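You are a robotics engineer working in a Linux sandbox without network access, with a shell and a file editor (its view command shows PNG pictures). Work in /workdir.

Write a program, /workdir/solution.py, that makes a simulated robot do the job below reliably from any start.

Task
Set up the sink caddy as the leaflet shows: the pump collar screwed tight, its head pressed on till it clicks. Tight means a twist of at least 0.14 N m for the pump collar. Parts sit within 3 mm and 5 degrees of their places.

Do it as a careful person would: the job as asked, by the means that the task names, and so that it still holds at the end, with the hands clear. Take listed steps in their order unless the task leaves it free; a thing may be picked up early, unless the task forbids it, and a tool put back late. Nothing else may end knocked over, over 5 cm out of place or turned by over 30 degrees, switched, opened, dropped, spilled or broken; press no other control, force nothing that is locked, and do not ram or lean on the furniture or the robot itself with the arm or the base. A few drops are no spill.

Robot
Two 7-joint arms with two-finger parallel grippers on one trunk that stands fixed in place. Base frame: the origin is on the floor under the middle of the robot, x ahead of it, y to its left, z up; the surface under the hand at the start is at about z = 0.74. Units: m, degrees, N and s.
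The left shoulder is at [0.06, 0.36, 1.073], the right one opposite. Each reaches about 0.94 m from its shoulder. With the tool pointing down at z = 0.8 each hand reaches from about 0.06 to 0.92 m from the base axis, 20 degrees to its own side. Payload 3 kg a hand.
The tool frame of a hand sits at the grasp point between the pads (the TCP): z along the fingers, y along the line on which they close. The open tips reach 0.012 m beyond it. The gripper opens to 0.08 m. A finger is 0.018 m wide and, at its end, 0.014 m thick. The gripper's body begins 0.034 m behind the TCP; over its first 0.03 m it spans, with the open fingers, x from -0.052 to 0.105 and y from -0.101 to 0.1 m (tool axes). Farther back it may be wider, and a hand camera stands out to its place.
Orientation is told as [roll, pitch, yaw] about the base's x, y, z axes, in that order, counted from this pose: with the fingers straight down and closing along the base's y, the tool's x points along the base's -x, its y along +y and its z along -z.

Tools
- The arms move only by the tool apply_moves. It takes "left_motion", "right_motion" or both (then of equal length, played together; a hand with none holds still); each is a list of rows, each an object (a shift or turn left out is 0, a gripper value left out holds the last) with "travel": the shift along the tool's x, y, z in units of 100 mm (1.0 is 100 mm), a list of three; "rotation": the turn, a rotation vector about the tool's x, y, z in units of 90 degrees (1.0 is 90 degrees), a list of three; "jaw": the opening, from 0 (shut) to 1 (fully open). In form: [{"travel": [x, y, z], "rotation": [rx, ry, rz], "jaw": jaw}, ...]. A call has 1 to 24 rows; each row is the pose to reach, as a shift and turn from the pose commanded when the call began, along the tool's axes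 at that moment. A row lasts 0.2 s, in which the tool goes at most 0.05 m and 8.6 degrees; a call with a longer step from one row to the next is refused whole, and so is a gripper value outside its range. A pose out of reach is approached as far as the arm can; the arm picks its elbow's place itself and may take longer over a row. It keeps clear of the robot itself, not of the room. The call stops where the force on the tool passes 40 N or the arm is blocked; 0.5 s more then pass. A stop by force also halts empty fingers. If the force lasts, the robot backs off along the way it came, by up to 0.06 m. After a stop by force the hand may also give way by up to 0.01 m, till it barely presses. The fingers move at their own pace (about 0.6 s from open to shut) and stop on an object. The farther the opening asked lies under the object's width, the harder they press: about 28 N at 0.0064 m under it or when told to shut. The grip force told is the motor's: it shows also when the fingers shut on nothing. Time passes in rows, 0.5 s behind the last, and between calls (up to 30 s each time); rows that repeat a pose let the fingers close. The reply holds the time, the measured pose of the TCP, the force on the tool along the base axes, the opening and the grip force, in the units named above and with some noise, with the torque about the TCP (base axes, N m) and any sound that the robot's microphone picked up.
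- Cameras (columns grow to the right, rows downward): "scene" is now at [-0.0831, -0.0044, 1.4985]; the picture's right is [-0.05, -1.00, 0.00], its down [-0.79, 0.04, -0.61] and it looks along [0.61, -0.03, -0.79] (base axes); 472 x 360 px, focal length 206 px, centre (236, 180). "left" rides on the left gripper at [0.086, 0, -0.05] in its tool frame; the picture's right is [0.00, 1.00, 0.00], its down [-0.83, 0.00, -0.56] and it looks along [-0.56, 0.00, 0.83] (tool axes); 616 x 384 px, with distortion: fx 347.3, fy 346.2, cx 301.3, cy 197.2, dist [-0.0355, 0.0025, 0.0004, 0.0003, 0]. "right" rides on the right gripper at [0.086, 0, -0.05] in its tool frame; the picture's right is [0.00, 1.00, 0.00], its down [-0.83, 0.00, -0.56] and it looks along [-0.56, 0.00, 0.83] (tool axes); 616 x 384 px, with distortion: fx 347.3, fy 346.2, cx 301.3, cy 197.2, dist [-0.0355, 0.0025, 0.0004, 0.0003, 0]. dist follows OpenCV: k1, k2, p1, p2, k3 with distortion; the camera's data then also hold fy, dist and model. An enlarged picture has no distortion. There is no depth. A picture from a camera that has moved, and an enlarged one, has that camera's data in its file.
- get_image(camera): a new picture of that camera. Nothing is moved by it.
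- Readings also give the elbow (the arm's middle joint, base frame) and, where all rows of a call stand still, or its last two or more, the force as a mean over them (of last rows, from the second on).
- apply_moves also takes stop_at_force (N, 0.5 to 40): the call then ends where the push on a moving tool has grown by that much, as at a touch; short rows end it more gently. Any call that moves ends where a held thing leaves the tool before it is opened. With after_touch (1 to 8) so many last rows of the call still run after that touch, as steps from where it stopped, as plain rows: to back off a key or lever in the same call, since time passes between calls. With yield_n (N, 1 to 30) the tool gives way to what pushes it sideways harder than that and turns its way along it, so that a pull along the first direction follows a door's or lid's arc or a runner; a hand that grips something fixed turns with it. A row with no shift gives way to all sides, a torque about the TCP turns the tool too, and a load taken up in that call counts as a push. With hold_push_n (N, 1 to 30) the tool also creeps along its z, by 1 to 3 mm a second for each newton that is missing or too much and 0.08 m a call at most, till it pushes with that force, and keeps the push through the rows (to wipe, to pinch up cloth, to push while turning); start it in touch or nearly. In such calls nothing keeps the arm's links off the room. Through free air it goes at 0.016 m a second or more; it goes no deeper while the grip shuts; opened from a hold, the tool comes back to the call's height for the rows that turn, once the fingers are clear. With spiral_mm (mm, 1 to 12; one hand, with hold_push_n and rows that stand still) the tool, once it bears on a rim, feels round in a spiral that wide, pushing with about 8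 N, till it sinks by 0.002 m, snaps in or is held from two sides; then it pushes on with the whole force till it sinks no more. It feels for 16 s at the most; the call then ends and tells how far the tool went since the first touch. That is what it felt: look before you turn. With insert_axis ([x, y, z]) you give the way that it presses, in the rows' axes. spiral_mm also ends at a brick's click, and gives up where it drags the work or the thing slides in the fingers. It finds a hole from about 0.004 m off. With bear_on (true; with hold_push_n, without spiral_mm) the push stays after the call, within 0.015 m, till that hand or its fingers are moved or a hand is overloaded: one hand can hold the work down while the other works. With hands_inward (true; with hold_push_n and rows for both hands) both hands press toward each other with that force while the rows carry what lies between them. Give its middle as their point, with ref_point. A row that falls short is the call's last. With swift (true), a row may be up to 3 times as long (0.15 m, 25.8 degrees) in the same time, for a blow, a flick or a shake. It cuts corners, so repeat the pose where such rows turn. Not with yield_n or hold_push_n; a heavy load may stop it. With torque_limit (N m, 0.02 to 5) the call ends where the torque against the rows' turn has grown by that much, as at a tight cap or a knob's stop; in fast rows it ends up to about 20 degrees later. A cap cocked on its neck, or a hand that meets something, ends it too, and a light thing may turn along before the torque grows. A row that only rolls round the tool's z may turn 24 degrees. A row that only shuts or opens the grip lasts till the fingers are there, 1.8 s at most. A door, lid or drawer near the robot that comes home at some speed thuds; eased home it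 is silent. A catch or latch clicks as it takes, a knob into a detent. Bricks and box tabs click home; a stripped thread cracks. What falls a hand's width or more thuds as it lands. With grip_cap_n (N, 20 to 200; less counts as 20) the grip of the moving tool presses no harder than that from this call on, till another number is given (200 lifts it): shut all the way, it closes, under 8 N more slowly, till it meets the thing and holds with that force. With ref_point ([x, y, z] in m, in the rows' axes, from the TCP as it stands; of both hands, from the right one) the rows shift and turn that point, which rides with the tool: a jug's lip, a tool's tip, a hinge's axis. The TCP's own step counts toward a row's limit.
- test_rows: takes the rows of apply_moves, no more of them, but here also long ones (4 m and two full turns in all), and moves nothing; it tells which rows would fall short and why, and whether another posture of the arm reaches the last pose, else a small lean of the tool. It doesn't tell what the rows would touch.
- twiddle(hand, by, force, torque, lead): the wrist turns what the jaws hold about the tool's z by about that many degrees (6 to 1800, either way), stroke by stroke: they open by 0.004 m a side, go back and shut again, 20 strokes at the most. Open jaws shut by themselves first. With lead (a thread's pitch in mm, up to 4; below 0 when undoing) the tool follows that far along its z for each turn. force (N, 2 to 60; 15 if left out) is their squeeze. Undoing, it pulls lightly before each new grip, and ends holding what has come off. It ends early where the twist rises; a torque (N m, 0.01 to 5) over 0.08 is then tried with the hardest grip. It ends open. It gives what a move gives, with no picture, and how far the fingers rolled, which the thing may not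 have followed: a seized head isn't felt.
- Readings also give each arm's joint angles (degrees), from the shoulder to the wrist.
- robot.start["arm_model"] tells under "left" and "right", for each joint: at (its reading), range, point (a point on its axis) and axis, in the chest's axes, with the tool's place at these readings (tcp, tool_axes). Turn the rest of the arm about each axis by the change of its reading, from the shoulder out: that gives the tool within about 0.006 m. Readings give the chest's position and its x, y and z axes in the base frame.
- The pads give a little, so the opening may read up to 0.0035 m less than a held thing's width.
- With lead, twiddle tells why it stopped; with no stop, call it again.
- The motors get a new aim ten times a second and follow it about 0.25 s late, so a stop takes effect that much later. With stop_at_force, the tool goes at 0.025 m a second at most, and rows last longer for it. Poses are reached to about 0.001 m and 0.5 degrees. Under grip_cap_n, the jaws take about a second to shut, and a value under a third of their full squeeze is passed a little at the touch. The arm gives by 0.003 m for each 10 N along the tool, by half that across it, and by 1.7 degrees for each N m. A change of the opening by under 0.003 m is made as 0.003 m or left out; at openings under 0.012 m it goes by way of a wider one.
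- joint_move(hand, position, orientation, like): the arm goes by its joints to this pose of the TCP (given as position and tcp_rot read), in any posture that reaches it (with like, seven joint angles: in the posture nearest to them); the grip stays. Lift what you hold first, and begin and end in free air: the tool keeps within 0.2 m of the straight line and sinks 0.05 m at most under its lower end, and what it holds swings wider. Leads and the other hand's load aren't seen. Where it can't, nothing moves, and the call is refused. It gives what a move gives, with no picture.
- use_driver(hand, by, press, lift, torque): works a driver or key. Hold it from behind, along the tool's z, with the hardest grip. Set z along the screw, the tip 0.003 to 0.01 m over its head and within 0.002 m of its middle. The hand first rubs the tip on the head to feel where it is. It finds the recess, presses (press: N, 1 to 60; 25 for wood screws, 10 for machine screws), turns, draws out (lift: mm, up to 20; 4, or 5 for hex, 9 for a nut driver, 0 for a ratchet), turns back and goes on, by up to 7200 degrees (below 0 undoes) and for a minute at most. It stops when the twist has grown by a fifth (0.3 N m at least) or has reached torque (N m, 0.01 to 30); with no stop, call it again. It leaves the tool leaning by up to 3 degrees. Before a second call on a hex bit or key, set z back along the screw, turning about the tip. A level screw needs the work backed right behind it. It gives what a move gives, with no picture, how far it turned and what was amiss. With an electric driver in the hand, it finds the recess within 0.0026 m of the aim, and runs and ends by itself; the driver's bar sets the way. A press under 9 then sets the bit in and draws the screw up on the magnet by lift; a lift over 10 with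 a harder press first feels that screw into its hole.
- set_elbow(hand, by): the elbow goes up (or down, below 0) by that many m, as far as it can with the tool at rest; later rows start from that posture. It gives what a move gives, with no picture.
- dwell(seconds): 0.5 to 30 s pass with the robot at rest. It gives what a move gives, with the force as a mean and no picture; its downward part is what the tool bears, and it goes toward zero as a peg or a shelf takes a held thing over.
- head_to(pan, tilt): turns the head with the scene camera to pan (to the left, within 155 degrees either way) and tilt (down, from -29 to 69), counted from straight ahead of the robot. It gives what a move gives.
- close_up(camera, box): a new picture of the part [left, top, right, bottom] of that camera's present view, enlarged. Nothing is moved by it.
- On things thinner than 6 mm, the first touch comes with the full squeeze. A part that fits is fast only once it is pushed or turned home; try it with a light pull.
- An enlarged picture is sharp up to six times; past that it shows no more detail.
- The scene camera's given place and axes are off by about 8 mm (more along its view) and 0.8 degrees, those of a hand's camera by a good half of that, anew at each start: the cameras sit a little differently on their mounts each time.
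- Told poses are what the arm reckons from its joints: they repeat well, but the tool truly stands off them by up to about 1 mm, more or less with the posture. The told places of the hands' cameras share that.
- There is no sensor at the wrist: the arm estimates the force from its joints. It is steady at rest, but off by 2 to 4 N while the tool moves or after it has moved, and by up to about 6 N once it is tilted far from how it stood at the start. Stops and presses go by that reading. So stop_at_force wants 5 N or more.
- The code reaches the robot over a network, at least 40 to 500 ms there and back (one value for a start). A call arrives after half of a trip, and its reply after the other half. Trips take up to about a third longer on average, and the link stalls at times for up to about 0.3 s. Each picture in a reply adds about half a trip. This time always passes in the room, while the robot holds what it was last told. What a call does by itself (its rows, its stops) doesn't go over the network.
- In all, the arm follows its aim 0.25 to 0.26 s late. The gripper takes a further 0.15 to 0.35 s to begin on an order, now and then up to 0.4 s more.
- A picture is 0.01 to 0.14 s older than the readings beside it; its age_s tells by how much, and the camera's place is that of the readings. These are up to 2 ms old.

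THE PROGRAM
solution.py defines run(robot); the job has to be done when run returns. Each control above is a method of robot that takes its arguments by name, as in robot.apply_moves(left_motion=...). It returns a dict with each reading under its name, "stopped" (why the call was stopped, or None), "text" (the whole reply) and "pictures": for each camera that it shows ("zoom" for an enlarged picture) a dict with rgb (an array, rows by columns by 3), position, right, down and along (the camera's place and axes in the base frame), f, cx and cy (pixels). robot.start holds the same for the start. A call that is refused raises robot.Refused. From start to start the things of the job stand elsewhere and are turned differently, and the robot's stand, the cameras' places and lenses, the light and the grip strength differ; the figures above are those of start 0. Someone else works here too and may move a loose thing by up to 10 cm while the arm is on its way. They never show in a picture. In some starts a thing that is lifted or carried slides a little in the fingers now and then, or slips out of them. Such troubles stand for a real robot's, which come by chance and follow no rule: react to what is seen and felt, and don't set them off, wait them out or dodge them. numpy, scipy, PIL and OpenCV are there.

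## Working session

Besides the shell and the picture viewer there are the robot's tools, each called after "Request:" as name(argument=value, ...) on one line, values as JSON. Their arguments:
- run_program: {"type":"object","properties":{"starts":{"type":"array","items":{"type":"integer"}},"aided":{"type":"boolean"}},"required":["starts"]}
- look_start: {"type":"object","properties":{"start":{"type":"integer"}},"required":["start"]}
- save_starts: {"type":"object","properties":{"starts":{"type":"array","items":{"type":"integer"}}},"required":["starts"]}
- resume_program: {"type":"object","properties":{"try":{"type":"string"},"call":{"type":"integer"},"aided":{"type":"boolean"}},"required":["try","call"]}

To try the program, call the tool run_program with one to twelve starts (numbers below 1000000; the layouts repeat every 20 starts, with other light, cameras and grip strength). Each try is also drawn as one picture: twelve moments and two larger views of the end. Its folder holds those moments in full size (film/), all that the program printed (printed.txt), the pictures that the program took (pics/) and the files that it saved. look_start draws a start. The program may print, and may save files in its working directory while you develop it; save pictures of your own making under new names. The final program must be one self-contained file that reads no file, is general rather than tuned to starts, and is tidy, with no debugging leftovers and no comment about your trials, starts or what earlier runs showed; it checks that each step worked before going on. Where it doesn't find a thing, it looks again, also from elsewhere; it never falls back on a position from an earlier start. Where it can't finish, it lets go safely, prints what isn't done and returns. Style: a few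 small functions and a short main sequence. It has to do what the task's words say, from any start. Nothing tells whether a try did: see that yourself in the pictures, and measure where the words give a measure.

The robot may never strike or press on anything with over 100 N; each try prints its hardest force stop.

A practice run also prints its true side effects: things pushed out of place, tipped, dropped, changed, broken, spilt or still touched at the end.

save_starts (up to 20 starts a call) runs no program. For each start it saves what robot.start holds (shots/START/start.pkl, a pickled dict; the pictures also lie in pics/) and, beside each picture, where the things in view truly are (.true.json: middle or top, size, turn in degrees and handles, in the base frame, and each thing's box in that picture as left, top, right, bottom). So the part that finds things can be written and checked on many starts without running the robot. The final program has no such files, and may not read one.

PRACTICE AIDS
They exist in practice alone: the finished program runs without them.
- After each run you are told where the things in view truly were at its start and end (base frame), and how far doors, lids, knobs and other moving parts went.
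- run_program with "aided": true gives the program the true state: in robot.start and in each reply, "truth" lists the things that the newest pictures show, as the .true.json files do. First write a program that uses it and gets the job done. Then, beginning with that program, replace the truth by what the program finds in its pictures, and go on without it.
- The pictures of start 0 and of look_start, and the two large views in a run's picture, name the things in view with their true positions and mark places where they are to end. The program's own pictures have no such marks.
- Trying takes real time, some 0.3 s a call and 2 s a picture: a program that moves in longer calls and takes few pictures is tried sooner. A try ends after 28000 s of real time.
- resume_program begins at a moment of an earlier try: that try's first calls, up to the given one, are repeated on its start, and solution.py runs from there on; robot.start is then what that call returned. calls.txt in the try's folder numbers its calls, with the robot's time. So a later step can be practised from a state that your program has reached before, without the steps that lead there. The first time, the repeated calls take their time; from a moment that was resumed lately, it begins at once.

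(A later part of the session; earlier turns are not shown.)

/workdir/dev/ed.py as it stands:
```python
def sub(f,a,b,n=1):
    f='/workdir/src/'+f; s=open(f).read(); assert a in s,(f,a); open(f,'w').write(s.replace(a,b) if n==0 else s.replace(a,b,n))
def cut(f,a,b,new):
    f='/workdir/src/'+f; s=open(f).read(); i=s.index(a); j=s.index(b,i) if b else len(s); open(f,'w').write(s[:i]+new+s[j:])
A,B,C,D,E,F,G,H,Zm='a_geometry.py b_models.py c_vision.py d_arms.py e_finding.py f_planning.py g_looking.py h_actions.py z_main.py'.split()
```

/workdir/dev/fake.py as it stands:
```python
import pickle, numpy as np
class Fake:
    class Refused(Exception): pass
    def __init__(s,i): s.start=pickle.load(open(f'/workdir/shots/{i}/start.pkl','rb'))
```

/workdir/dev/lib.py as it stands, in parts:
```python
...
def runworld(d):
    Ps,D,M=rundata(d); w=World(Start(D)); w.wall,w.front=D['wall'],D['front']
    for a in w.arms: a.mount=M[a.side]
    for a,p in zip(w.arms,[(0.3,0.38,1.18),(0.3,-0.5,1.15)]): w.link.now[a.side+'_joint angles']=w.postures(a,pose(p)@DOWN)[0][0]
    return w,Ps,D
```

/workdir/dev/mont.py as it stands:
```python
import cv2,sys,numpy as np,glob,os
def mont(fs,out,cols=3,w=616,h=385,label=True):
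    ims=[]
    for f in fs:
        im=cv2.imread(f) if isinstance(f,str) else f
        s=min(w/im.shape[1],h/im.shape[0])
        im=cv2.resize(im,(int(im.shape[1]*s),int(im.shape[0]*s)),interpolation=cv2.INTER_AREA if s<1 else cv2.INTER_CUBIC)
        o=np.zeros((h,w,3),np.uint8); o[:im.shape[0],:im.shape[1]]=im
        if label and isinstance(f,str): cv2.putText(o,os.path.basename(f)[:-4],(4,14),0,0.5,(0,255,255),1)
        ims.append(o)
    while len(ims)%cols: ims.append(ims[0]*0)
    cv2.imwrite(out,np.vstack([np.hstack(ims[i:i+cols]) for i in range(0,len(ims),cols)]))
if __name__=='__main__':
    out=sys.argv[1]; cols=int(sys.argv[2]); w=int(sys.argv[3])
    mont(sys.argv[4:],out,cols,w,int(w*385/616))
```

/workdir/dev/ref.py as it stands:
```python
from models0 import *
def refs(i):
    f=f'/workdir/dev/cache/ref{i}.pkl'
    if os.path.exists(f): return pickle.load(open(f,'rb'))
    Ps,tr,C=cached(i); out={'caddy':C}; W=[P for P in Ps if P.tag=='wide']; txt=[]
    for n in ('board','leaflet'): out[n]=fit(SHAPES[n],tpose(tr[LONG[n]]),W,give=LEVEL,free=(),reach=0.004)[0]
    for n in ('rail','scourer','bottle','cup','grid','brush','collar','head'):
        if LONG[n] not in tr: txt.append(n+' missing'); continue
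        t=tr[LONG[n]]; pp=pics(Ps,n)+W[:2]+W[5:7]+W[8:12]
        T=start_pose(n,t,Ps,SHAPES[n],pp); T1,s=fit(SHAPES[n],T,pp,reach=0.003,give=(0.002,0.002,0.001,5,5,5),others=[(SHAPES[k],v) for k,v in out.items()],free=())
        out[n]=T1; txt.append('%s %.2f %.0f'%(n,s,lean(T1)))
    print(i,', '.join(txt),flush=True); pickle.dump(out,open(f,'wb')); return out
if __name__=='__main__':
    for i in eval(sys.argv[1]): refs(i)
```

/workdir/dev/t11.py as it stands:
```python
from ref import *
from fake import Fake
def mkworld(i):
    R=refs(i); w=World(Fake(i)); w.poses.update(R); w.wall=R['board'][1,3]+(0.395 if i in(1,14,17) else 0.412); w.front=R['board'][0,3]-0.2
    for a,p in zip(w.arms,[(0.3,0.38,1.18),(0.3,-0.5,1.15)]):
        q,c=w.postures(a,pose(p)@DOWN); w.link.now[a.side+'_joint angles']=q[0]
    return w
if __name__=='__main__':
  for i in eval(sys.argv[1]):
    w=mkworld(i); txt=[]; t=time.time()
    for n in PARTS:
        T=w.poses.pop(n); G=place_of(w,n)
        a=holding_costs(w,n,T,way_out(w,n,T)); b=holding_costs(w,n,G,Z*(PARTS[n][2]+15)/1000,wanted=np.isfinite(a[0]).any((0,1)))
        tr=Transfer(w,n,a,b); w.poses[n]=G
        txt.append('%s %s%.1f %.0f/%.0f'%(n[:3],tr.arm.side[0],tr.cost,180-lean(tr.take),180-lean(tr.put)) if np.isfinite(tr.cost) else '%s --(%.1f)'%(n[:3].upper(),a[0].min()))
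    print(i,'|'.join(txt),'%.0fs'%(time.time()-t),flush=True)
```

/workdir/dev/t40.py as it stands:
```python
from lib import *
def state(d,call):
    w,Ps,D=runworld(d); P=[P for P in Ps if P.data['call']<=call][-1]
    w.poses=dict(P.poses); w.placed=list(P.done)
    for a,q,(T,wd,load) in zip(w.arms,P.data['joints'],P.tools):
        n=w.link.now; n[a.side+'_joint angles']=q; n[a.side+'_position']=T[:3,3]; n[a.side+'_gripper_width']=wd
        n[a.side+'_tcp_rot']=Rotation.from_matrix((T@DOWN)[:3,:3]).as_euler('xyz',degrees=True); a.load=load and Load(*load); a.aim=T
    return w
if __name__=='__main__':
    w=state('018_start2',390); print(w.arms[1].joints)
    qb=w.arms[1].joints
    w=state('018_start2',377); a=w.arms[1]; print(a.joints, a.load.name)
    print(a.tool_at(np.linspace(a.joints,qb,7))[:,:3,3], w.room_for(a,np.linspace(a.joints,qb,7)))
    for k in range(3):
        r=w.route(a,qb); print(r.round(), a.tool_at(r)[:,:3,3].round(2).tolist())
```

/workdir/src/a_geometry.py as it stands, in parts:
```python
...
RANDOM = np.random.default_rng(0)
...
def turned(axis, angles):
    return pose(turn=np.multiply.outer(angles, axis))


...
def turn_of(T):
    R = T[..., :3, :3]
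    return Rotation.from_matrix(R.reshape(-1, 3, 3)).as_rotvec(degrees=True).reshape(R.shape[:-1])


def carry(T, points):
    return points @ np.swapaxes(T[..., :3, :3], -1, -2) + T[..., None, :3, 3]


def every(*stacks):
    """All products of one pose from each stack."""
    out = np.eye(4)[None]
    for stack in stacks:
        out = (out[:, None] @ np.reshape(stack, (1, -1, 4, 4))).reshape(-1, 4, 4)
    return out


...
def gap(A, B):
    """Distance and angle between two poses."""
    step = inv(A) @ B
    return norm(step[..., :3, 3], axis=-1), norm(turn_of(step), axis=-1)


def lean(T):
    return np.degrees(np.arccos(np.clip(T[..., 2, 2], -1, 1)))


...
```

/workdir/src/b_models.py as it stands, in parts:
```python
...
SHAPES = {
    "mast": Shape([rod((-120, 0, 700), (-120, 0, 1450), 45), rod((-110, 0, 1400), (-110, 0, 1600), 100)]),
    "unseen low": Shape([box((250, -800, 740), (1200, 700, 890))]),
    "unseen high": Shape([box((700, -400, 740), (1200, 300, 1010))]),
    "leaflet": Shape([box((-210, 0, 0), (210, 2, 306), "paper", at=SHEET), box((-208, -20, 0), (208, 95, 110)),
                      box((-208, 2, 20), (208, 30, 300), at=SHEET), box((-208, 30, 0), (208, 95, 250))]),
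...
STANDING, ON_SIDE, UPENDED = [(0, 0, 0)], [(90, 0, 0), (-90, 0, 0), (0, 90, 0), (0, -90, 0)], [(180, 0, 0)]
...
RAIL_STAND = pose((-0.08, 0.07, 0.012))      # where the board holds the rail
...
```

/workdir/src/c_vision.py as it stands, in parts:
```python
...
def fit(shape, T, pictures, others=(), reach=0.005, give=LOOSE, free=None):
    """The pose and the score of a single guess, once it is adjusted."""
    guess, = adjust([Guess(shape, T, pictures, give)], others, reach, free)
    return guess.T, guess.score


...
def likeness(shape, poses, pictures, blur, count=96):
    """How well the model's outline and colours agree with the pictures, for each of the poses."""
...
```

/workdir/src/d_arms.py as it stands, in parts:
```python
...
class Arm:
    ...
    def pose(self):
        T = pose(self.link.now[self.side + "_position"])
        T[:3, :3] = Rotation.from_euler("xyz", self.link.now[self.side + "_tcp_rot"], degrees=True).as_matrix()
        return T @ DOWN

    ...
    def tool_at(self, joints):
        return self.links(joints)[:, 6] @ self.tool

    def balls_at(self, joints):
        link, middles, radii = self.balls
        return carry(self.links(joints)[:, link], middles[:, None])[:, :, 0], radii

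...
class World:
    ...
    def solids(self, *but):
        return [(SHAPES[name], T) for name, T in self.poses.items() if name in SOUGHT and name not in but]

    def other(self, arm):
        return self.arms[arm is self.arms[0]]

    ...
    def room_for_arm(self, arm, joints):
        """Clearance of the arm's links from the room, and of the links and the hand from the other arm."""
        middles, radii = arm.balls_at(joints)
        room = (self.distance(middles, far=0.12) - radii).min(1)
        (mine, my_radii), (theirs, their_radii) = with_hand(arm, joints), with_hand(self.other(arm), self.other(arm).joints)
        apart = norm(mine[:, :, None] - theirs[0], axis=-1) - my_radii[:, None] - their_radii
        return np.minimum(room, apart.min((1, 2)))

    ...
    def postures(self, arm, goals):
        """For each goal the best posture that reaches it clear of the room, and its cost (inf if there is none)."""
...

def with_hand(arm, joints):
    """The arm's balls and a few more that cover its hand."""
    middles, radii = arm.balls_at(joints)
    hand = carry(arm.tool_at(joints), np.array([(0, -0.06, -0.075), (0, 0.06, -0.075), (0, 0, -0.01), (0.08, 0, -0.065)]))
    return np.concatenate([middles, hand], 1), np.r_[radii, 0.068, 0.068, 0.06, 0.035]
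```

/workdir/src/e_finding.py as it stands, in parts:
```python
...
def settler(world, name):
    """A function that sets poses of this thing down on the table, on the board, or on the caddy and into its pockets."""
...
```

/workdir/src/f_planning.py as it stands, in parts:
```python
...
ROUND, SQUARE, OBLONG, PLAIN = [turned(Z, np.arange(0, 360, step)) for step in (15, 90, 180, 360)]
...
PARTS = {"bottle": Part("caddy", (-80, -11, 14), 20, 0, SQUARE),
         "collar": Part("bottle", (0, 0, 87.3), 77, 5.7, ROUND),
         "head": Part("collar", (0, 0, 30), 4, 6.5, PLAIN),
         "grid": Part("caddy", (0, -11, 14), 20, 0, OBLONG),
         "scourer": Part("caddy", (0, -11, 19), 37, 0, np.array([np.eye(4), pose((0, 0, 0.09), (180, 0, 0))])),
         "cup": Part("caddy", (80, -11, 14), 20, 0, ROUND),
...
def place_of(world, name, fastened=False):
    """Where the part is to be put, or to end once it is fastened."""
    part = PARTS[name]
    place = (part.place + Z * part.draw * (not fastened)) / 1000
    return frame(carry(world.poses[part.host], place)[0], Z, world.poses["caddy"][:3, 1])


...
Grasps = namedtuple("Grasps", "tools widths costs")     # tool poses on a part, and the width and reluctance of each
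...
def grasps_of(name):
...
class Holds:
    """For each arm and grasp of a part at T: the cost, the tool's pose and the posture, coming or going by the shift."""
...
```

View /workdir/m.png

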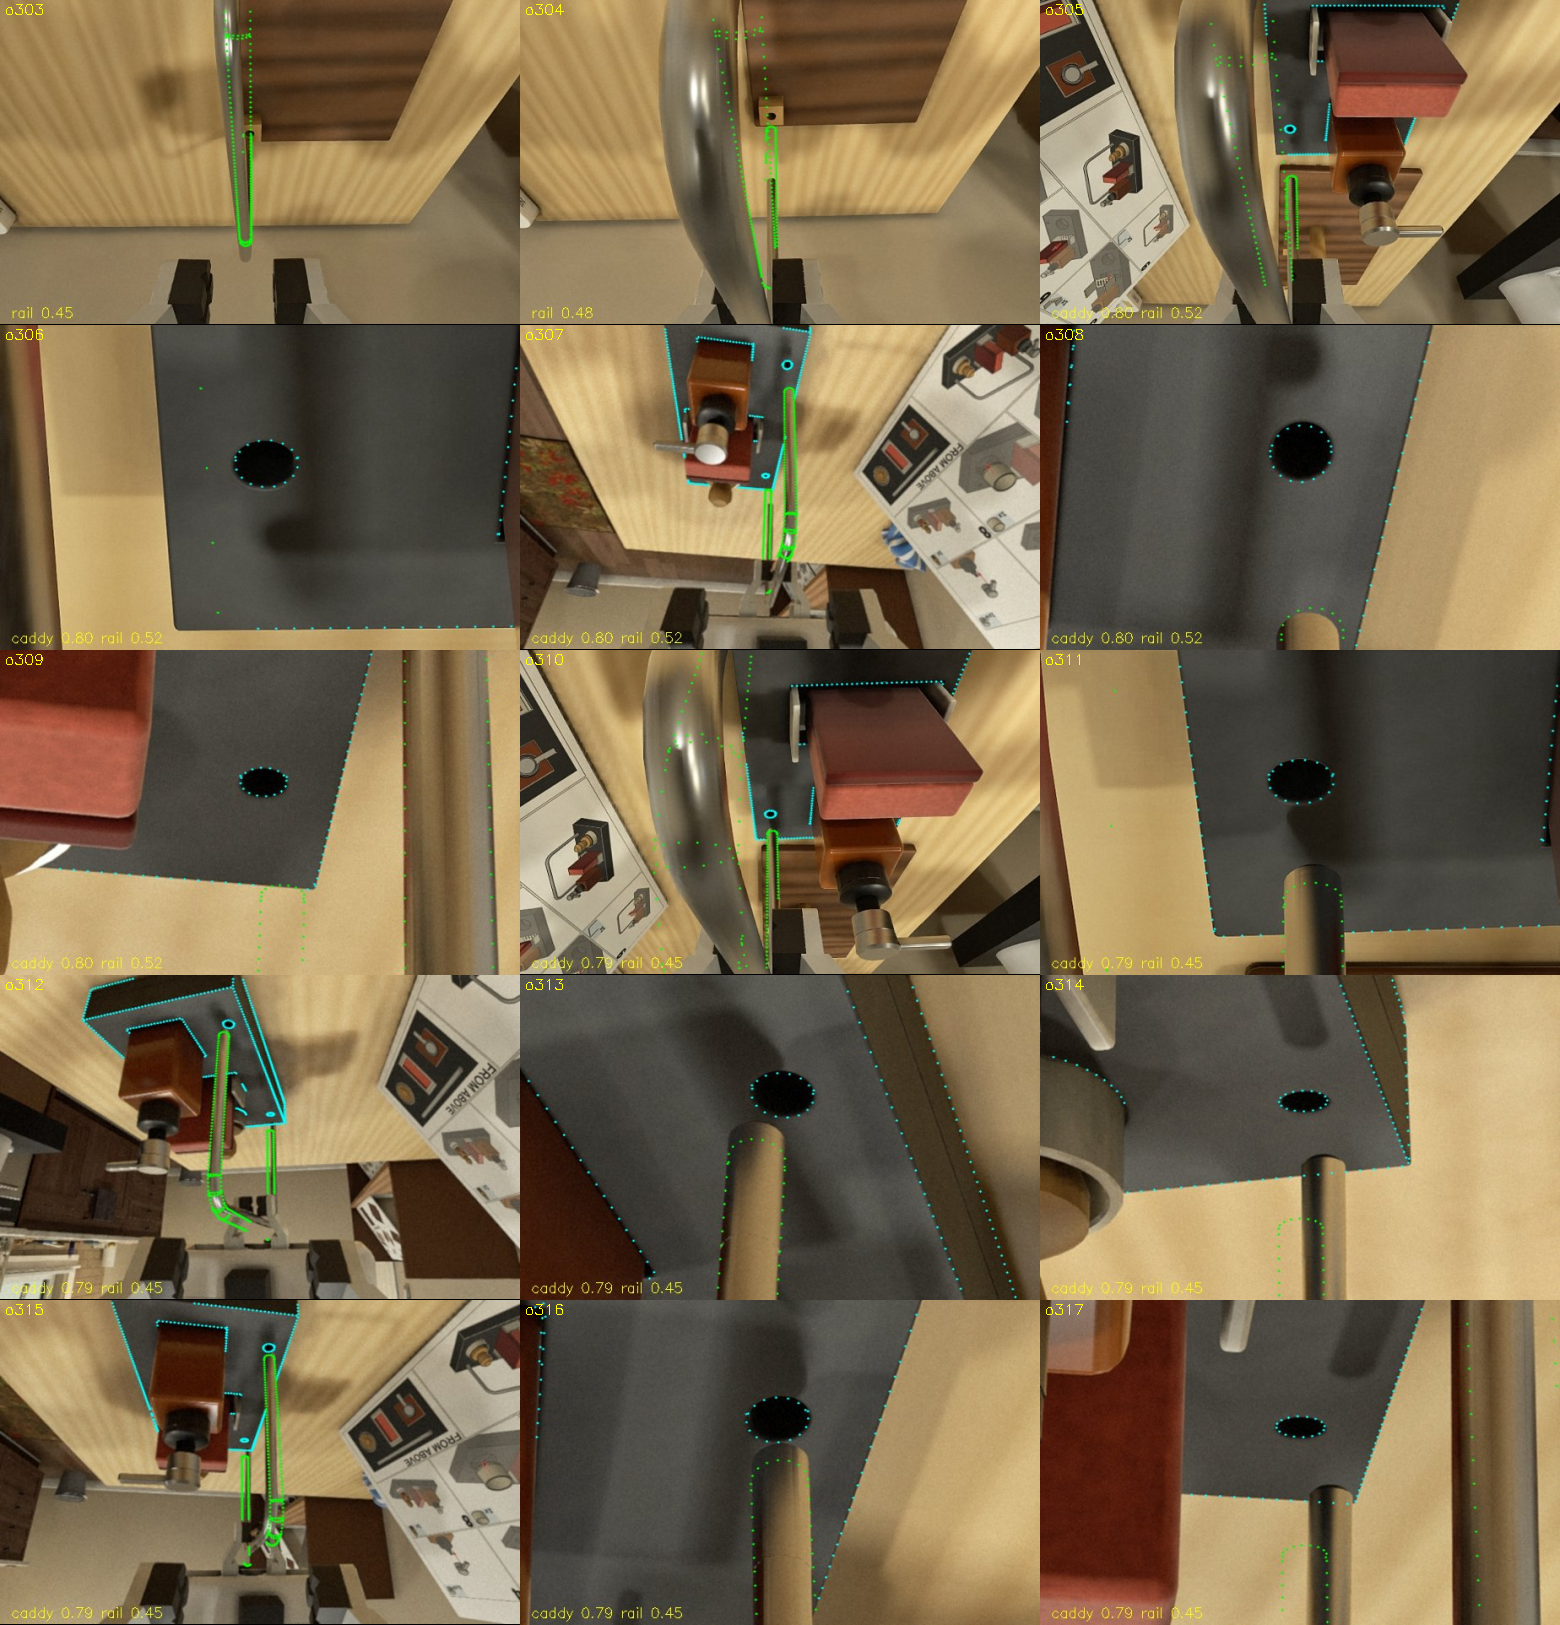

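```bash
cd /workdir && sed -n '1036,1066p' runs/025_start50/log.txt | cut -c1-170; sed -n '1048,1074p' runs/025_start58/log.txt | cut -c1-170 | grep -v joint
```

```text
2350.4 #1129 PLAN rail left w 8 tilt 11/75 hand over [0.55, 0.05] 20s
2371.5 #1130     apply l 1 jaw  p [0.2998, 0.38, 1.18] F [0.6, 2.7, -0.4] w 0.0211 0.0  
2374.1 #1131     joint l 0   p [0.5724, 0.2983, 1.1372] F [-0.3, 0.1, 1.2] w 0.0211 0.0  
2376.6 #1132     joint l 0   p [0.7297, 0.151, 0.8267] F [1.2, 0.7, -1.5] w 0.0211 0.1  
2377.7 #1134   fit rail 362-362 0.57 d [0.6, -0.2, -0.0] [-0.1, -0.1, -0.1] at [0.7098, 0.0614, 0.7502] lean 85.9
2379.2 #1135     apply l 2   p [0.7266, 0.1506, 0.8075] F [0.8, 1.3, -0.6] w 0.0211 0.0  
2381.9 #1136     apply l 2  {'stop_at_force': 8} p [0.7166, 0.1509, 0.7579] F [-1.5, 1.3, 0.7] w 0.0211 0.0  
2383.2 #1137     apply l 1 jaw  p [0.7166, 0.1508, 0.7581] F [-1.6, 1.4, 0.6] w 0.0081 27.2  
2386.6 #1139     apply l 5   p [0.7165, 0.1512, 0.8328] F [1.3, 1.8, -1.3] w 0.0081 26.6  
2387.8 #1141   fit rail 363-363 0.61 d [-0.5, 0.1, 0.1] [0.1, 0.2, -0.1] at [0.7095, 0.0617, 0.8251] lean 86.2
2390.0 #1142     joint l 0   p [0.7006, 0.1364, 0.9103] F [0.3, 0.3, -0.5] w 0.0081 27.1  
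2394.1 #1143     joint l 0   p [0.633, 0.0128, 0.9329] F [-1.1, 0.2, -1.8] w 0.0081 27.4  
2399.2 #1146     joint r 0   p [0.5877, -0.1259, 1.0404] F [-1.5, -1.5, -0.2] w 0.0434 0.1  
2406.1 #1150     joint r 0   p [0.4094, 0.0194, 1.084] F [-0.3, -0.3, 0.6] w 0.0434 0.1  
2407.3 #1153   fit rail 364-368 0.30 d [0.8, 1.3, 0.4] [-0.7, 0.4, 0.1] at [0.5516, 0.0509, 0.9309] lean 0.6
2407.3 #1153   fit rail 364-368 0.61 d [-0.2, -0.2, 1.3] [1.0, -0.8, 0.4] at [0.5562, 0.0595, 0.9285] lean 10.5
2407.3 #1153 TROUBLE the other hand cannot take the rail
2415.4 #1155   fit rail 369-369 0.71 d [-0.1, -0.0, -0.7] [0.6, -0.3, 0.0] at [0.5561, 0.0594, 0.9278] lean 9.8
2415.4 #1155 SURE caddy
2418.6 #1156     joint r 0   p [0.5302, -0.1278, 0.9783] F [0.1, -0.4, 0.4] w 0.0434 0.1  
2425.7 #1160     joint r 0   p [0.6551, -0.1686, 0.9541] F [0.0, -0.9, 1.1] w 0.0434 0.0  
2426.8 #1162   fit caddy 370-372 0.81 d [0.6, -0.1, -0.5] [0.0, 0.0, -0.0] at [0.5644, -0.1093, 0.757] lean 0.1
2430.9 #1163     joint r 0   p [0.5217, -0.4099, 1.1148] F [-0.6, 0.2, 0.2] w 0.0434 0.1  
2433.0 #1164     joint r 0   p [0.3007, -0.5001, 1.1494] F [0.6, 1.1, 1.1] w 0.0434 0.1  
2433.0 #1164 PLAN rail left w 8 tilt 75/65 hand over [0.45, -0.05] 20s
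2454.9 #1165     joint l 0   p [0.5394, -0.0537, 0.9149] F [1.9, 1.5, -0.3] w 0.0081 27.0  
2460.6 #1168     joint r 0   p [0.4797, -0.1921, 1.0648] F [-1.5, -1.4, 0.5] w 0.0434 0.2  
2465.4 #1172     joint r 0   p [0.6002, -0.1485, 1.021] F [0.2, -1.5, -0.6] w 0.0434 0.1  
2466.6 #1175   fit rail 373-377 0.64 d [-0.1, 0.8, -0.0] [-0.6, -0.3, -0.8] at [0.45, -0.0493, 0.9108] lean 0.7
2466.6 #1175 TROUBLE the other hand cannot take the rail
2472.0 #1176     apply l 2  {'stop_at_force': 20} p [0.5398, -0.0539, 0.9346] F [0.1, -0.4, 1.1] w 0.0081 27.2  
2181.0 #1135 PLAN rail right w 8 tilt 50/45 hand over [0.55, 0.05] 19s
2201.2 #1136     apply r 1 jaw  p [0.2999, -0.4999, 1.1497] F [0.6, 3.0, -0.7] w 0.021 0.1  
2205.1 #1139   fit rail 380-380 0.46 d [0.1, 0.4, -0.0] [0.2, -0.5, 0.9] at [0.5473, -0.3048, 0.769] lean 94.9
2205.1 #1139   fit rail 380-380 0.52 d [0.6, -0.1, -0.1] [-0.1, -2.0, -0.5] at [0.5377, -0.309, 0.7852] lean 113.7
2205.1 #1139   fit rail 380-380 0.45 d [-0.0, -0.0, 0.2] [1.2, 0.0, 0.1] at [0.5417, -0.3077, 0.7648] lean 92.3
2205.1 #1139   fit rail 380-380 0.40 d [-1.1, -0.7, -0.0] [0.5, 0.7, 1.3] at [0.5174, -0.2734, 0.7721] lean 89.4
2205.1 #1139   fit rail 380-380 0.47 d [-0.1, -0.2, -0.1] [0.9, -1.4, 0.1] at [0.5472, -0.305, 0.7689] lean 95.9
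2205.1 #1139   find rail 0.52 [0.5377, -0.309, 0.7852] lean 114
2208.1 #1140     apply r 2   p [0.4462, -0.3347, 0.792] F [1.9, 1.5, -0.9] w 0.021 0.0  
2210.6 #1141     apply r 2  {'stop_at_force': 8} p [0.4574, -0.2977, 0.7604] F [1.4, -1.3, -1.8] w 0.021 0.3  
2212.0 #1142     apply r 1 jaw  p [0.4572, -0.2976, 0.7602] F [0.6, 0.0, -1.4] w 0.0067 30.9  
2215.2 #1144     apply r 5   p [0.4579, -0.2978, 0.8347] F [2.4, 1.7, -3.1] w 0.0067 30.7  
2216.3 #1146   fit rail 381-381 0.44 d [0.1, 0.0, -0.2] [0.5, -0.2, 0.8] at [0.548, -0.305, 0.8429] lean 95.4
2216.3 #1146   fit rail 381-381 0.37 d [0.0, -0.1, -0.1] [0.1, -0.0, 0.6] at [0.5546, -0.2931, 0.8156] lean 89.0
2216.3 #1146   fit rail 381-381 0.29 d [-0.0, -0.0, 0.0] [0.1, 0.1, 0.3] at [0.5487, -0.3157, 0.8295] lean 74.3
2238.9 #1159   fit rail 382-385 0.52 d [-0.6, 1.2, -0.6] [-0.3, 0.2, -0.2] at [0.5484, 0.0523, 0.9307] lean 0.8
2238.9 #1159   fit rail 382-385 0.54 d [-0.4, 0.8, 0.7] [-0.3, 0.3, 0.4] at [0.5479, 0.0531, 0.9307] lean 0.7
2238.9 #1159   fit rail 382-385 0.31 d [0.2, -0.1, -1.7] [1.5, 1.6, -0.1] at [0.549, 0.0513, 0.8932] lean 7.4
2238.9 #1159 TROUBLE the other hand cannot take the rail
2246.4 #1160     apply r 2  {'stop_at_force': 20} p [0.6316, 0.0894, 0.9571] F [1.1, 1.6, -3.5] w 0.0067 31.5  
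```

```bash
cd /workdir/dev && cat > t53.py <<'EOF'
from t11 import *
g=grasps_of('rail'); leg=np.abs(g.tools[:,0,1])>0.7
gl=Grasps(*[c[leg] for c in g]); print(len(g.tools),leg.sum())
out=np.degrees(np.arcsin(np.abs(gl.tools[:,1,2]).clip(0,1)))   # angle of the fingers out of the rail's plane
for i in eval(sys.argv[1]):
    w=mkworld(i)
    for n in list(PARTS)[:7]: w.poses[n]=place_of(w,n,True); w.placed.append(n)
    h=Holds(w,'rail',place_of(w,'rail'),0.035*Z,gl); c=h.costs-gl.costs/2
    print(i,' | '.join('%d°: '%a+' '.join('%.1f(%d)'%(c[s,np.abs(out-a)<1].min(),np.isfinite(c[s,np.abs(out-a)<1]).sum()) for s in(0,1)) for a in(30,45,60,75,90)),flush=True)
T=settler(w,'rail')((pose((0.5,-0.4,0.8))@pose(turn=ON_SIDE[0])@pose(-SHAPES['rail'].middle))[None])[0]
w.poses['caddy']=pose((0,0.4,0))@w.poses['caddy']
h=Holds(w,'rail',T,0.075*Z,gl); c=h.costs-gl.costs/2
print('flat',' | '.join('%d°: '%a+' '.join('%.1f(%d)'%(c[s,np.abs(out-a)<1].min(),np.isfinite(c[s,np.abs(out-a)<1]).sum()) for s in(0,1)) for a in(30,45,60,75,90)))
EOF
OPENBLAS_NUM_THREADS=1 python3 t53.py "range(20)"
```

```text
186 112
0 30°: 1.8(1) 0.5(4) | 45°: inf(0) 1.0(3) | 60°: inf(0) inf(0) | 75°: inf(0) inf(0) | 90°: inf(0) inf(0)
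1 30°: inf(0) 0.5(3) | 45°: inf(0) inf(0) | 60°: inf(0) inf(0) | 75°: inf(0) inf(0) | 90°: inf(0) inf(0)
2 30°: inf(0) 0.5(4) | 45°: inf(0) 0.8(5) | 60°: inf(0) inf(0) | 75°: inf(0) inf(0) | 90°: inf(0) inf(0)
3 30°: 0.9(1) 0.5(3) | 45°: inf(0) inf(0) | 60°: inf(0) inf(0) | 75°: inf(0) inf(0) | 90°: inf(0) inf(0)
4 30°: inf(0) 0.5(4) | 45°: inf(0) inf(0) | 60°: inf(0) inf(0) | 75°: inf(0) inf(0) | 90°: inf(0) inf(0)
5 30°: inf(0) 0.5(4) | 45°: inf(0) inf(0) | 60°: inf(0) inf(0) | 75°: inf(0) inf(0) | 90°: inf(0) inf(0)
6 30°: 0.9(1) 0.5(4) | 45°: inf(0) 0.8(5) | 60°: inf(0) 1.3(6) | 75°: inf(0) inf(0) | 90°: inf(0) inf(0)
7 30°: 0.7(2) 0.6(4) | 45°: 1.0(5) 0.9(5) | 60°: 1.5(2) inf(0) | 75°: inf(0) inf(0) | 90°: inf(0) inf(0)
8 30°: 0.7(2) 0.5(4) | 45°: inf(0) 0.9(3) | 60°: inf(0) inf(0) | 75°: inf(0) inf(0) | 90°: inf(0) inf(0)
9 30°: 1.1(1) 0.8(1) | 45°: inf(0) inf(0) | 60°: inf(0) inf(0) | 75°: inf(0) inf(0) | 90°: inf(0) inf(0)
10 30°: 0.6(2) 0.5(4) | 45°: inf(0) inf(0) | 60°: inf(0) inf(0) | 75°: inf(0) inf(0) | 90°: inf(0) inf(0)
11 30°: inf(0) 0.5(4) | 45°: inf(0) inf(0) | 60°: inf(0) inf(0) | 75°: inf(0) inf(0) | 90°: inf(0) inf(0)
12 30°: inf(0) 0.5(4) | 45°: inf(0) 0.8(5) | 60°: inf(0) inf(0) | 75°: inf(0) inf(0) | 90°: inf(0) inf(0)
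13 30°: inf(0) 0.5(3) | 45°: inf(0) inf(0) | 60°: inf(0) inf(0) | 75°: inf(0) inf(0) | 90°: inf(0) inf(0)
14 30°: 0.6(2) 0.5(4) | 45°: 1.0(5) 0.8(10) | 60°: inf(0) inf(0) | 75°: inf(0) inf(0) | 90°: inf(0) inf(0)
15 30°: 0.9(1) 0.5(4) | 45°: inf(0) 1.2(1) | 60°: inf(0) inf(0) | 75°: inf(0) inf(0) | 90°: inf(0) inf(0)
16 30°: 0.7(2) 0.5(4) | 45°: inf(0) 0.9(3) | 60°: inf(0) inf(0) | 75°: inf(0) inf(0) | 90°: inf(0) inf(0)
17 30°: inf(0) 0.5(4) | 45°: inf(0) inf(0) | 60°: inf(0) inf(0) | 75°: inf(0) inf(0) | 90°: inf(0) inf(0)
18 30°: inf(0) 0.5(4) | 45°: inf(0) inf(0) | 60°: inf(0) inf(0) | 75°: inf(0) inf(0) | 90°: inf(0) inf(0)
19 30°: inf(0) 0.5(3) | 45°: inf(0) inf(0) | 60°: inf(0) inf(0) | 75°: inf(0) inf(0) | 90°: inf(0) inf(0)
flat 30°: inf(0) inf(0) | 45°: inf(0) inf(0) | 60°: inf(0) inf(0) | 75°: inf(0) inf(0) | 90°: inf(0) inf(0)
```

```bash
cd /workdir/dev && cat > p16.py <<'EOF'
from ed import *
cut(D,'def with_hand(arm, joints):',None,'''def with_hand(arm, joints):
    """The arm's balls and a few more that cover its palm, its camera and its fingers."""
    middles, radii = arm.balls_at(joints)
    hand = [(0, y, z, 0.042) for y in np.linspace(-0.08, 0.08, 5) for z in (-0.06, -0.105)] + [(0.085, 0, -0.065, 0.033), (-0.035, 0, -0.06, 0.03)]
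    hand = np.array(hand + [(0, side * (arm.width / 2 + 0.012), -0.012, 0.03) for side in (-1, 1)])
    return np.concatenate([middles, carry(arm.tool_at(joints), hand[:, :3])], 1), np.r_[radii, hand[:, 3]]
''')
EOF
python3 p16.py; cat > t54.py <<'EOF'
from t40 import *
for d,c in (('025_start50',1153),('025_start50',1175),('025_start58',1159)):
    w=state(d,c); giver=[a for a in w.arms if a.load][0]; taker=w.other(giver); g=grasps_of('rail'); s=w.arms.index(taker)
    print(d,giver.side,giver.pose[:3,3],giver.pose[:3,2],giver.held[:3,3],lean(giver.held),taker.width)
    for wd in (taker.width,0.021):
        w.link.now[taker.side+'_gripper_width']=wd
        here,there=Holds(w,'rail',giver.held,0.02*Z,g),Holds(w,'rail',place_of(w,'rail'),0.035*Z,g)
        cc=here.costs[s]+there.costs[s]; print(np.isfinite(here.costs[s]).sum(),np.isfinite(there.costs[s]).sum(),np.sort(cc)[:5], g.tools[cc.argmin()][:3,3],g.tools[cc.argmin()][:3,2], w.room_for_arm(taker,here.joints[s,cc.argmin()]))
EOF
OPENBLAS_NUM_THREADS=1 python3 t54.py
```

```text
025_start50 left [0.6327 0.0128 0.9326] [-0.48   -0.8382 -0.2588] [0.5511 0.0498 0.8598] 0.3429283241906306 0.0434
19 73 [6.5938 7.8631    inf    inf    inf] [0.09   0.0048 0.0782] [ 0.    -0.5   -0.866] [0.0278]
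19 73 [6.5938 7.8631    inf    inf    inf] [0.09   0.0048 0.0782] [ 0.    -0.5   -0.866] [0.0278]
025_start50 left [ 0.5397 -0.0538  0.9145] [-0.0078 -0.907  -0.421 ] [ 0.4502 -0.05    0.84  ] 0.13681501597513324 0.0434
29 40 [inf inf inf inf inf] [0.    0.    0.136] [ 0.  0. -1.] [-0.0196]
29 40 [inf inf inf inf inf] [0.    0.    0.136] [ 0.  0. -1.] [-0.0149]
025_start58 right [0.6312 0.0894 0.9371] [-0.3535  0.6138 -0.7059] [0.55   0.0508 0.8606] 0.8119586047811042 0.0428
27 0 [inf inf inf inf inf] [0.    0.    0.136] [ 0.  0. -1.] [-0.052]
27 0 [inf inf inf inf inf] [0.    0.    0.136] [ 0.  0. -1.] [-0.052]
```

```bash
cd /workdir/dev && cat > t54.py <<'EOF'
from t40 import *
for d,c in (('025_start50',1153),('025_start50',1175),('025_start58',1159)):
    w=state(d,c); giver=[a for a in w.arms if a.load][0]; taker=w.other(giver); g=grasps_of('rail'); s=w.arms.index(taker)
    print(d,giver.side,giver.pose[:3,3],giver.pose[:3,2],(inv(giver.held)@giver.pose)[:3,2:].T.ravel())
    w.link.now[taker.side+'_gripper_width']=0.021
    bar=np.flatnonzero((np.abs(g.tools[:,0,1])<0.7)&(g.tools[:,2,2]<-0.8)&(g.costs<0.9)&(g.tools[:,1,1]>0))
    tools=every(giver.held,OBLONG,g.tools[bar]); now=w.link.now[giver.side+'_joint angles']
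    w.link.now[giver.side+'_joint angles']=np.array([90*(1-2*(1-s))*-1,0,0,20,0,20,0.]); q,cst=w.postures(taker,tools); w.link.now[giver.side+'_joint angles']=now
    (m,r),(t,tr)=with_hand(taker,q),with_hand(giver,giver.joints); ap=norm(m[:,:,None]-t[0],axis=-1)-r[:,None]-tr
    for k in np.argsort(-np.where(np.isfinite(cst),ap.min((1,2)),-1))[:5]: print('  ',(inv(giver.held)@tools[k])[:3,2:].T.ravel(),'%.1f'%cst[k],'%.3f'%ap[k].min(),np.unravel_index(ap[k].argmin(),ap[k].shape))
EOF
OPENBLAS_NUM_THREADS=1 python3 t54.py
```

```text
025_start50 left [0.6327 0.0128 0.9326] [-0.48   -0.8382 -0.2588] [-0.0003 -0.9671 -0.2545  0.0895  0.0088  0.0725]
   [ 0.2588 -0.     -0.9659 -0.0025  0.      0.1452] 0.5 0.011 (np.int64(32), np.int64(20))
   [ 0.2588 -0.     -0.9659 -0.0025  0.      0.1452] 0.4 0.011 (np.int64(33), np.int64(20))
   [ 0.     0.    -1.    -0.025  0.     0.136] 0.3 0.010 (np.int64(33), np.int64(20))
   [ 0.     0.    -1.    -0.025  0.     0.136] 0.4 0.010 (np.int64(32), np.int64(20))
   [ 0.5   -0.    -0.866 -0.025  0.     0.136] 0.7 0.009 (np.int64(29), np.int64(10))
025_start50 left [ 0.5397 -0.0538  0.9145] [-0.0078 -0.907  -0.421 ] [-0.0089 -0.9077 -0.4196  0.0897 -0.0037  0.0743]
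   [ 0.5   -0.    -0.866 -0.025  0.     0.136] 0.5 -0.003 (np.int64(32), np.int64(20))
   [ 0.5   -0.    -0.866 -0.025  0.     0.136] 0.7 -0.003 (np.int64(33), np.int64(20))
   [ 0.2588 -0.     -0.9659 -0.025   0.      0.136 ] 0.3 -0.004 (np.int64(32), np.int64(20))
   [ 0.2588 -0.     -0.9659 -0.025   0.      0.136 ] 0.5 -0.004 (np.int64(33), np.int64(20))
   [-0.    -0.    -1.    -0.025  0.     0.136] 0.3 -0.006 (np.int64(32), np.int64(20))
025_start58 right [0.6312 0.0894 0.9371] [-0.3535  0.6138 -0.7059] [ 0.0092 -0.7152 -0.6989 -0.0904  0.0076  0.0755]
   [-0.5    0.    -0.866  0.025  0.     0.136] 0.6 -0.014 (np.int64(32), np.int64(28))
   [-0.5   -0.    -0.866  0.025  0.     0.136] 0.5 -0.014 (np.int64(33), np.int64(28))
   [-0.2588  0.     -0.9659  0.025   0.      0.136 ] 0.3 -0.016 (np.int64(32), np.int64(28))
   [-0.2588  0.     -0.9659  0.025   0.      0.136 ] 0.5 -0.016 (np.int64(33), np.int64(28))
   [-0.5    -0.     -0.866   0.0048  0.      0.1442] 0.5 -0.022 (np.int64(33), np.int64(28))
```

```bash
cd /workdir/dev && grep -h "fit rail" ../runs/025_start58/log.txt | awk '{print $2,$5}' | uniq | tr '\n' ' '; echo; grep -h "fit rail" ../runs/025_start55/log.txt | awk '{print $2,$5}' | uniq | tr '\n' ' '; echo; cat > t55.py <<'EOF'
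from lib import *
def case(d,a,b,held=False):
    w,Ps,D=runworld(d); S=Ps[a:b+1]; P=S[-1]; w.poses=dict(P.poses); w.placed=list(P.done)
    if held:
        T,wd,load=[t for t in P.tools if t[2]][0]; return w,S,T@load[1],T
    return w,S,w.poses['board']@RAIL_STAND,None
def local(shape,T,S,spread,n=4000,keep=40,blur=0.004):
    mid=T@pose(shape.middle); mk=lambda v: mid@pose(v[...,:3],v[...,3:])@pose(-shape.middle)
    v=RANDOM.uniform(-1,1,(n,6))*spread
    v=v[np.argsort(-likeness(shape,mk(v),S,blur,48))[:keep]]
    for size in np.geomspace(1,0.2,6):
        t=v[:,None]+RANDOM.normal(size=(len(v),30,6))*size*blur*np.r_[1,1,1,[np.degrees(1)/shape.radius]*3]*(np.arange(30)>0)[:,None]
        s=likeness(shape,mk(t.reshape(-1,6)),S,blur*size).reshape(len(v),-1); o=np.argsort(-s.max(1))[:max(8,int(len(v)*.7))]; v=t[o,s.argmax(1)[o]]
    return mk(v),s.max(1)[o]
if __name__=='__main__':
  R=SHAPES['rail']
  for d,a,b,h in eval(sys.argv[1]):
    w,S,T,tool=case('025_start%d'%d,a,b,h); t=time.time()
    Ts,ls=local(R,T,S,np.array([.012,.012,.015,8,10,5])); print(d,a,b,'%.1fs'%(time.time()-t))
    for U,l in zip(Ts,ls):
        V,s=fit(R,U,S,w.solids('rail'),0.002,(0.003,)*3+(3,)*3,free=()); dd=inv(T@pose(R.middle))@V@pose(R.middle)
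        print('   like %.3f score %.2f'%(l,s),np.round(1000*dd[:3,3],1),np.round(turn_of(dd),1),'moved %.1f'%(1000*gap(U,V)[0]))
EOF
OPENBLAS_NUM_THREADS=1 python3 t55.py "[(50,316,318,0),(50,335,337,0),(58,305,309,1),(58,310,317,1)]"
```

```text
#55 0-14 #96 31-32 #782 263-263 #825 264-273 #832 274-276 #832 264-276 #839 277-279 #839 264-279 #845 280-282 #845 264-282 #869 283-289 #881 283-292 #888 293-295 #888 283-295 #895 296-298 #895 283-298 #903 299-302 #903 283-302 #910 303-303 #917 304-304 #927 305-309 #942 310-317 #984 318-327 #993 328-331 #993 318-331 #1003 332-335 #1003 318-335 #1011 336-339 #1011 318-339 #1037 340-346 #1048 340-349 #1058 350-353 #1058 340-353 #1069 354-357 #1069 340-357 #1080 358-361 #1080 340-361 #1113 366-372 #1125 366-375 #1133 376-379 #1139 380-380 #1146 381-381 #1159 382-385 #1162 386-386 #1175 391-391 #1192 396-396 #1205 397-400 #1213 401-404 
#56 0-14 #92 27-30 #220 69-75 #647 213-219 #671 213-225 #690 230-233 #690 213-233 #698 234-237 #698 213-237 #706 238-241 #706 213-241 #805 265-271 #816 265-274 #824 275-278 #824 265-278 #833 279-282 #833 265-282 #844 283-286 #844 265-286 #942 310-316 #955 310-319 #964 320-323 #964 310-323 #974 324-327 #974 310-327 #985 328-331 #985 310-331 #1072 354-360 #1083 354-363 #1094 364-367 #1094 354-367 #1102 368-371 #1102 354-371 #1110 372-375 #1110 354-375 #1134 376-382 #1145 376-385 #1155 386-389 #1155 376-389 #1164 390-393 #1164 376-393 #1173 394-397 #1173 376-397 #1197 398-404 #1211 398-407 #1219 408-410 #1219 398-410 #1226 411-413 #1226 398-413 #1232 414-416 #1232 398-416 #1256 417-423 #1267 417-426 #1276 427-430 #1276 417-430 #1284 431-434 #1284 417-434 #1292 435-438 #1292 417-438 #1317 439-445 #1328 439-448 #1337 449-452 #1337 439-452 #1345 453-456 #1345 439-456 #1357 457-460 #1357 439-460 #1382 461-467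 #1396 461-470 #1406 471-474 #1406 461-474 #1415 475-478 #1415 461-478 #1425 479-482 #1425 461-482 #1450 483-489 #1464 483-492 #1473 493-495 #1473 483-495 #1480 496-498 #1480 483-498 #1486 499-500 #1486 483-500 #1510 501-507 #1521 501-510 #1529 511-514 #1529 501-514 #1537 515-518 #1537 501-518 #1544 519-522 #1544 501-522 
50 316 318 0.8s
   like 0.715 score 0.59 [ 0.4 -3.6 -0.6] [ 3.4 -0.2 -0.3] moved 1.6
   like 0.708 score 0.59 [ 0.4 -3.6 -0.7] [ 3.3 -0.2 -0.3] moved 1.1
   like 0.705 score 0.59 [ 0.4 -3.6 -0.7] [ 3.4 -0.2 -0.3] moved 2.2
   like 0.700 score 0.58 [ 0.5 -3.7 -0.2] [ 3.7 -0.1 -0.2] moved 2.4
   like 0.691 score 0.57 [ 0.5 -3.7 -0.1] [ 3.7 -0.1 -0.2] moved 2.4
   like 0.689 score 0.57 [ 0.5 -3.8 -0.1] [ 3.7 -0.1 -0.1] moved 1.8
   like 0.677 score 0.49 [ 1.  -4.6  3.9] [6.5 0.7 0.5] moved 1.3
   like 0.669 score 0.47 [1.4 0.2 1. ] [ 7.9 -2.5 -2.3] moved 1.2
50 335 337 0.8s
   like 0.672 score 0.62 [ 0.3 -3.  -0.6] [4.  0.3 0.2] moved 3.0
   like 0.670 score 0.54 [-0.2  2.2 -0.3] [8.4 0.4 0.3] moved 1.1
   like 0.666 score 0.60 [ 0.5 -3.  -0.4] [4.2 0.5 0.4] moved 4.1
   like 0.662 score 0.62 [ 0.2 -3.  -0.6] [4.  0.2 0.2] moved 3.0
   like 0.661 score 0.58 [ 0.6 -2.8 -0.3] [4.4 0.7 0.5] moved 3.5
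   like 0.655 score 0.56 [ 0.3 -2.2 -0.5] [4.8 1.  0.8] moved 3.8
   like 0.649 score 0.52 [ 1.  -3.6  2.3] [5.7 0.6 0.5] moved 3.2
   like 0.647 score 0.54 [-0.1  1.3 -0.1] [7.9 0.5 0.4] moved 1.5
58 305 309 1.4s
   like 0.672 score 0.49 [ 0.2 13.8 -5.2] [ 0.2 14.5  8.4] moved 0.7
   like 0.666 score 0.44 [  9.9   3.9 -17.2] [-0.8  9.3  1. ] moved 0.4
   like 0.662 score 0.44 [  8.8   3.8 -10.3] [-1.5 12.8  1.1] moved 0.2
   like 0.661 score 0.49 [14.6  4.   5.8] [1.  4.9 1.1] moved 1.2
   like 0.623 score 0.39 [14.5  1.9 -6.4] [4.4 0.4 2. ] moved 0.9
   like 0.622 score 0.41 [ 9.5  1.9 -6.1] [ 4.3 15.2  3.2] moved 0.7
   like 0.613 score 0.38 [  8.4  10.8 -15.8] [5.2 4.7 7.8] moved 1.3
   like 0.602 score 0.36 [ 16.6   3.8 -16.5] [3.7 4.3 2.6] moved 0.6
58 310 317 1.9s
   like 0.739 score 0.51 [-5.9  1.   4.3] [0.5 2.  1.9] moved 1.2
   like 0.730 score 0.50 [-6.2  1.2  3.8] [0.6 2.2 2. ] moved 2.6
   like 0.728 score 0.51 [-5.8  1.2  4.4] [0.6 2.1 2. ] moved 2.2
   like 0.678 score 0.42 [7.3 3.2 3.5] [1.7 2.9 1.3] moved 1.8
   like 0.675 score 0.41 [2.7 2.7 2.3] [-0.3  4.5  1.7] moved 1.4
   like 0.674 score 0.38 [ -1.1   2.8 -12.3] [ 0.2 10.7  1.8] moved 1.8
   like 0.673 score 0.39 [ 5.5  3.6 -0.2] [2.4 4.6 1.3] moved 2.5
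   like 0.664 score 0.45 [ 0.4  2.3 -3. ] [-0.8  5.5  1.8] moved 3.9
```

```bash
cd /workdir/dev && cat > t56.py <<'EOF'
from t55 import *
R=SHAPES['rail']
for d,a,b,h in eval(sys.argv[1]):
    w,S,T,tool=case('025_start%d'%d,a,b,h); print(d,a,b,[P.cam[0]+'z'*P.zoom for P in S])
    for dz in (0,0.005,0.01,0.019):
      for ln in (-3.5,0,3.5):
        piv=pose(Z*(0.136 if h else 0.01)); U=T@pose(dz*Z)@piv@turned(X,ln)@inv(piv)
        V,s=fit(R,U,S,w.solids('rail'),0.004,(0.003,)*3+(3,)*3,free=()); dd=inv(T@pose(R.middle))@V@pose(R.middle)
        print('   %2.0f %4.1f like %.3f %.3f score %.2f'%(dz*1000,ln,likeness(R,V[None],S,0.001)[0],likeness(R,V[None],S,0.004)[0],s),np.round(1000*dd[:3,3],1),np.round(turn_of(dd),1))
EOF
OPENBLAS_NUM_THREADS=1 python3 t56.py "[(58,299,302,0),(58,305,309,1),(58,310,317,1)]"
```

```text
58 299 302 ['l', 'lz', 'l', 'lz']
    0 -3.5 like 0.503 0.636 score 0.33 [-1.6  3.6  2.8] [-3.7  0.   0.4]
    0  0.0 like 0.515 0.580 score 0.33 [-0.4 -0.2  2.2] [ 0.4 -0.3 -0.4]
    0  3.5 like 0.439 0.465 score 0.21 [ 0.1 -2.8  0.9] [ 5.3 -1.1  1.4]
    5 -3.5 like 0.506 0.636 score 0.33 [-1.5  3.5  2.8] [-3.8  0.   0.4]
    5  0.0 like 0.605 0.668 score 0.38 [-0.4  0.1  8.4] [-0.7 -0.2 -0. ]
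    5  3.5 like 0.439 0.459 score 0.23 [ 0.5 -3.2  5.2] [4.8 0.2 0.1]
   10 -3.5 like 0.554 0.663 score 0.40 [-2.1  5.3 11.5] [-4.2 -0.1  0.3]
   10  0.0 like 0.604 0.668 score 0.38 [-0.5  0.2  8.5] [-0.6 -0.2  0. ]
   10  3.5 like 0.469 0.526 score 0.27 [-0.3 -2.5 11.8] [ 3.8 -1.6  0.7]
   19 -3.5 like 0.561 0.662 score 0.36 [-0.7  2.  19.7] [-1.7 -0.9  0.4]
   19  0.0 like 0.687 0.763 score 0.44 [-0.5  0.6 17. ] [-2.3 -0.2  0.2]
   19  3.5 like 0.516 0.603 score 0.31 [ 0.1 -2.  18. ] [2.6 0.1 0.1]
58 305 309 ['r', 'rz', 'l', 'lz', 'lz']
    0 -3.5 like 0.411 0.548 score 0.33 [-0.3 -3.2 -0.2] [-3.6 -0.6  0. ]
    0  0.0 like 0.458 0.616 score 0.50 [-0.5  0.5 -0.6] [ 0.3 -0.   0.3]
    0  3.5 like 0.488 0.623 score 0.37 [-0.1  3.8 -0.1] [ 3.4 -0.2  0.7]
    5 -3.5 like 0.435 0.554 score 0.35 [ 0.2 -3.1  5.5] [-2.7  0.4  0.3]
    5  0.0 like 0.490 0.631 score 0.51 [-0.3  0.4  4.6] [0.5 0.2 0.2]
    5  3.5 like 0.474 0.590 score 0.41 [0.6 3.4 5.9] [3.2 0.8 0.6]
   10 -3.5 like 0.452 0.557 score 0.40 [ 0.1 -3.2 11.5] [-2.2 -1.9  0.6]
   10  0.0 like 0.451 0.576 score 0.51 [-1.1  0.2  9.2] [ 0.7 -0.7  0.2]
   10  3.5 like 0.460 0.572 score 0.42 [ 0.5  3.1 10.8] [ 3.5 -0.5  0.6]
   19 -3.5 like 0.398 0.486 score 0.33 [-0.5 -3.2 19.7] [-3.2  0.4  0.4]
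   19  0.0 like 0.527 0.625 score 0.49 [-0.7  0.2 19.1] [0.6 0.8 0.2]
   19  3.5 like 0.475 0.579 score 0.34 [-0.2  3.2 19.2] [ 3.1  0.7 -0.2]
58 310 317 ['r', 'rz', 'l', 'lz', 'lz', 'l', 'lz', 'lz']
    0 -3.5 like 0.460 0.600 score 0.31 [-0.3 -2.3  0.2] [-2.6  0.2  0.2]
    0  0.0 like 0.497 0.623 score 0.40 [-0.8 -0.8 -0.5] [0.1 0.8 0. ]
    0  3.5 like 0.473 0.629 score 0.30 [ 0.2  3.9 -0.8] [2.8 1.2 0. ]
    5 -3.5 like 0.459 0.627 score 0.33 [ 1.2 -2.7  5.5] [-2.3 -0.6  0.4]
    5  0.0 like 0.515 0.644 score 0.43 [-0.6 -1.   4.9] [ 0.2 -0.3 -0.1]
    5  3.5 like 0.507 0.658 score 0.31 [0.3 3.6 4.6] [3.2 0.5 0. ]
   10 -3.5 like 0.498 0.617 score 0.34 [-0.7 -3.4  9.8] [-2.1 -0.3  0.9]
   10  0.0 like 0.534 0.675 score 0.42 [-0.6 -1.1 10.3] [ 0.3 -0.1 -0.1]
   10  3.5 like 0.497 0.641 score 0.31 [-0.4  3.6  9.7] [ 3.4  0.4 -0. ]
   19 -3.5 like 0.459 0.597 score 0.30 [-0.1 -3.2 19.3] [-2.6  0.1  1. ]
   19  0.0 like 0.496 0.629 score 0.41 [-0.6 -1.2 19.6] [ 0.2 -0.1 -0.2]
   19  3.5 like 0.499 0.614 score 0.30 [-1.   3.3 18.9] [ 2.9  0.2 -0.1]
```

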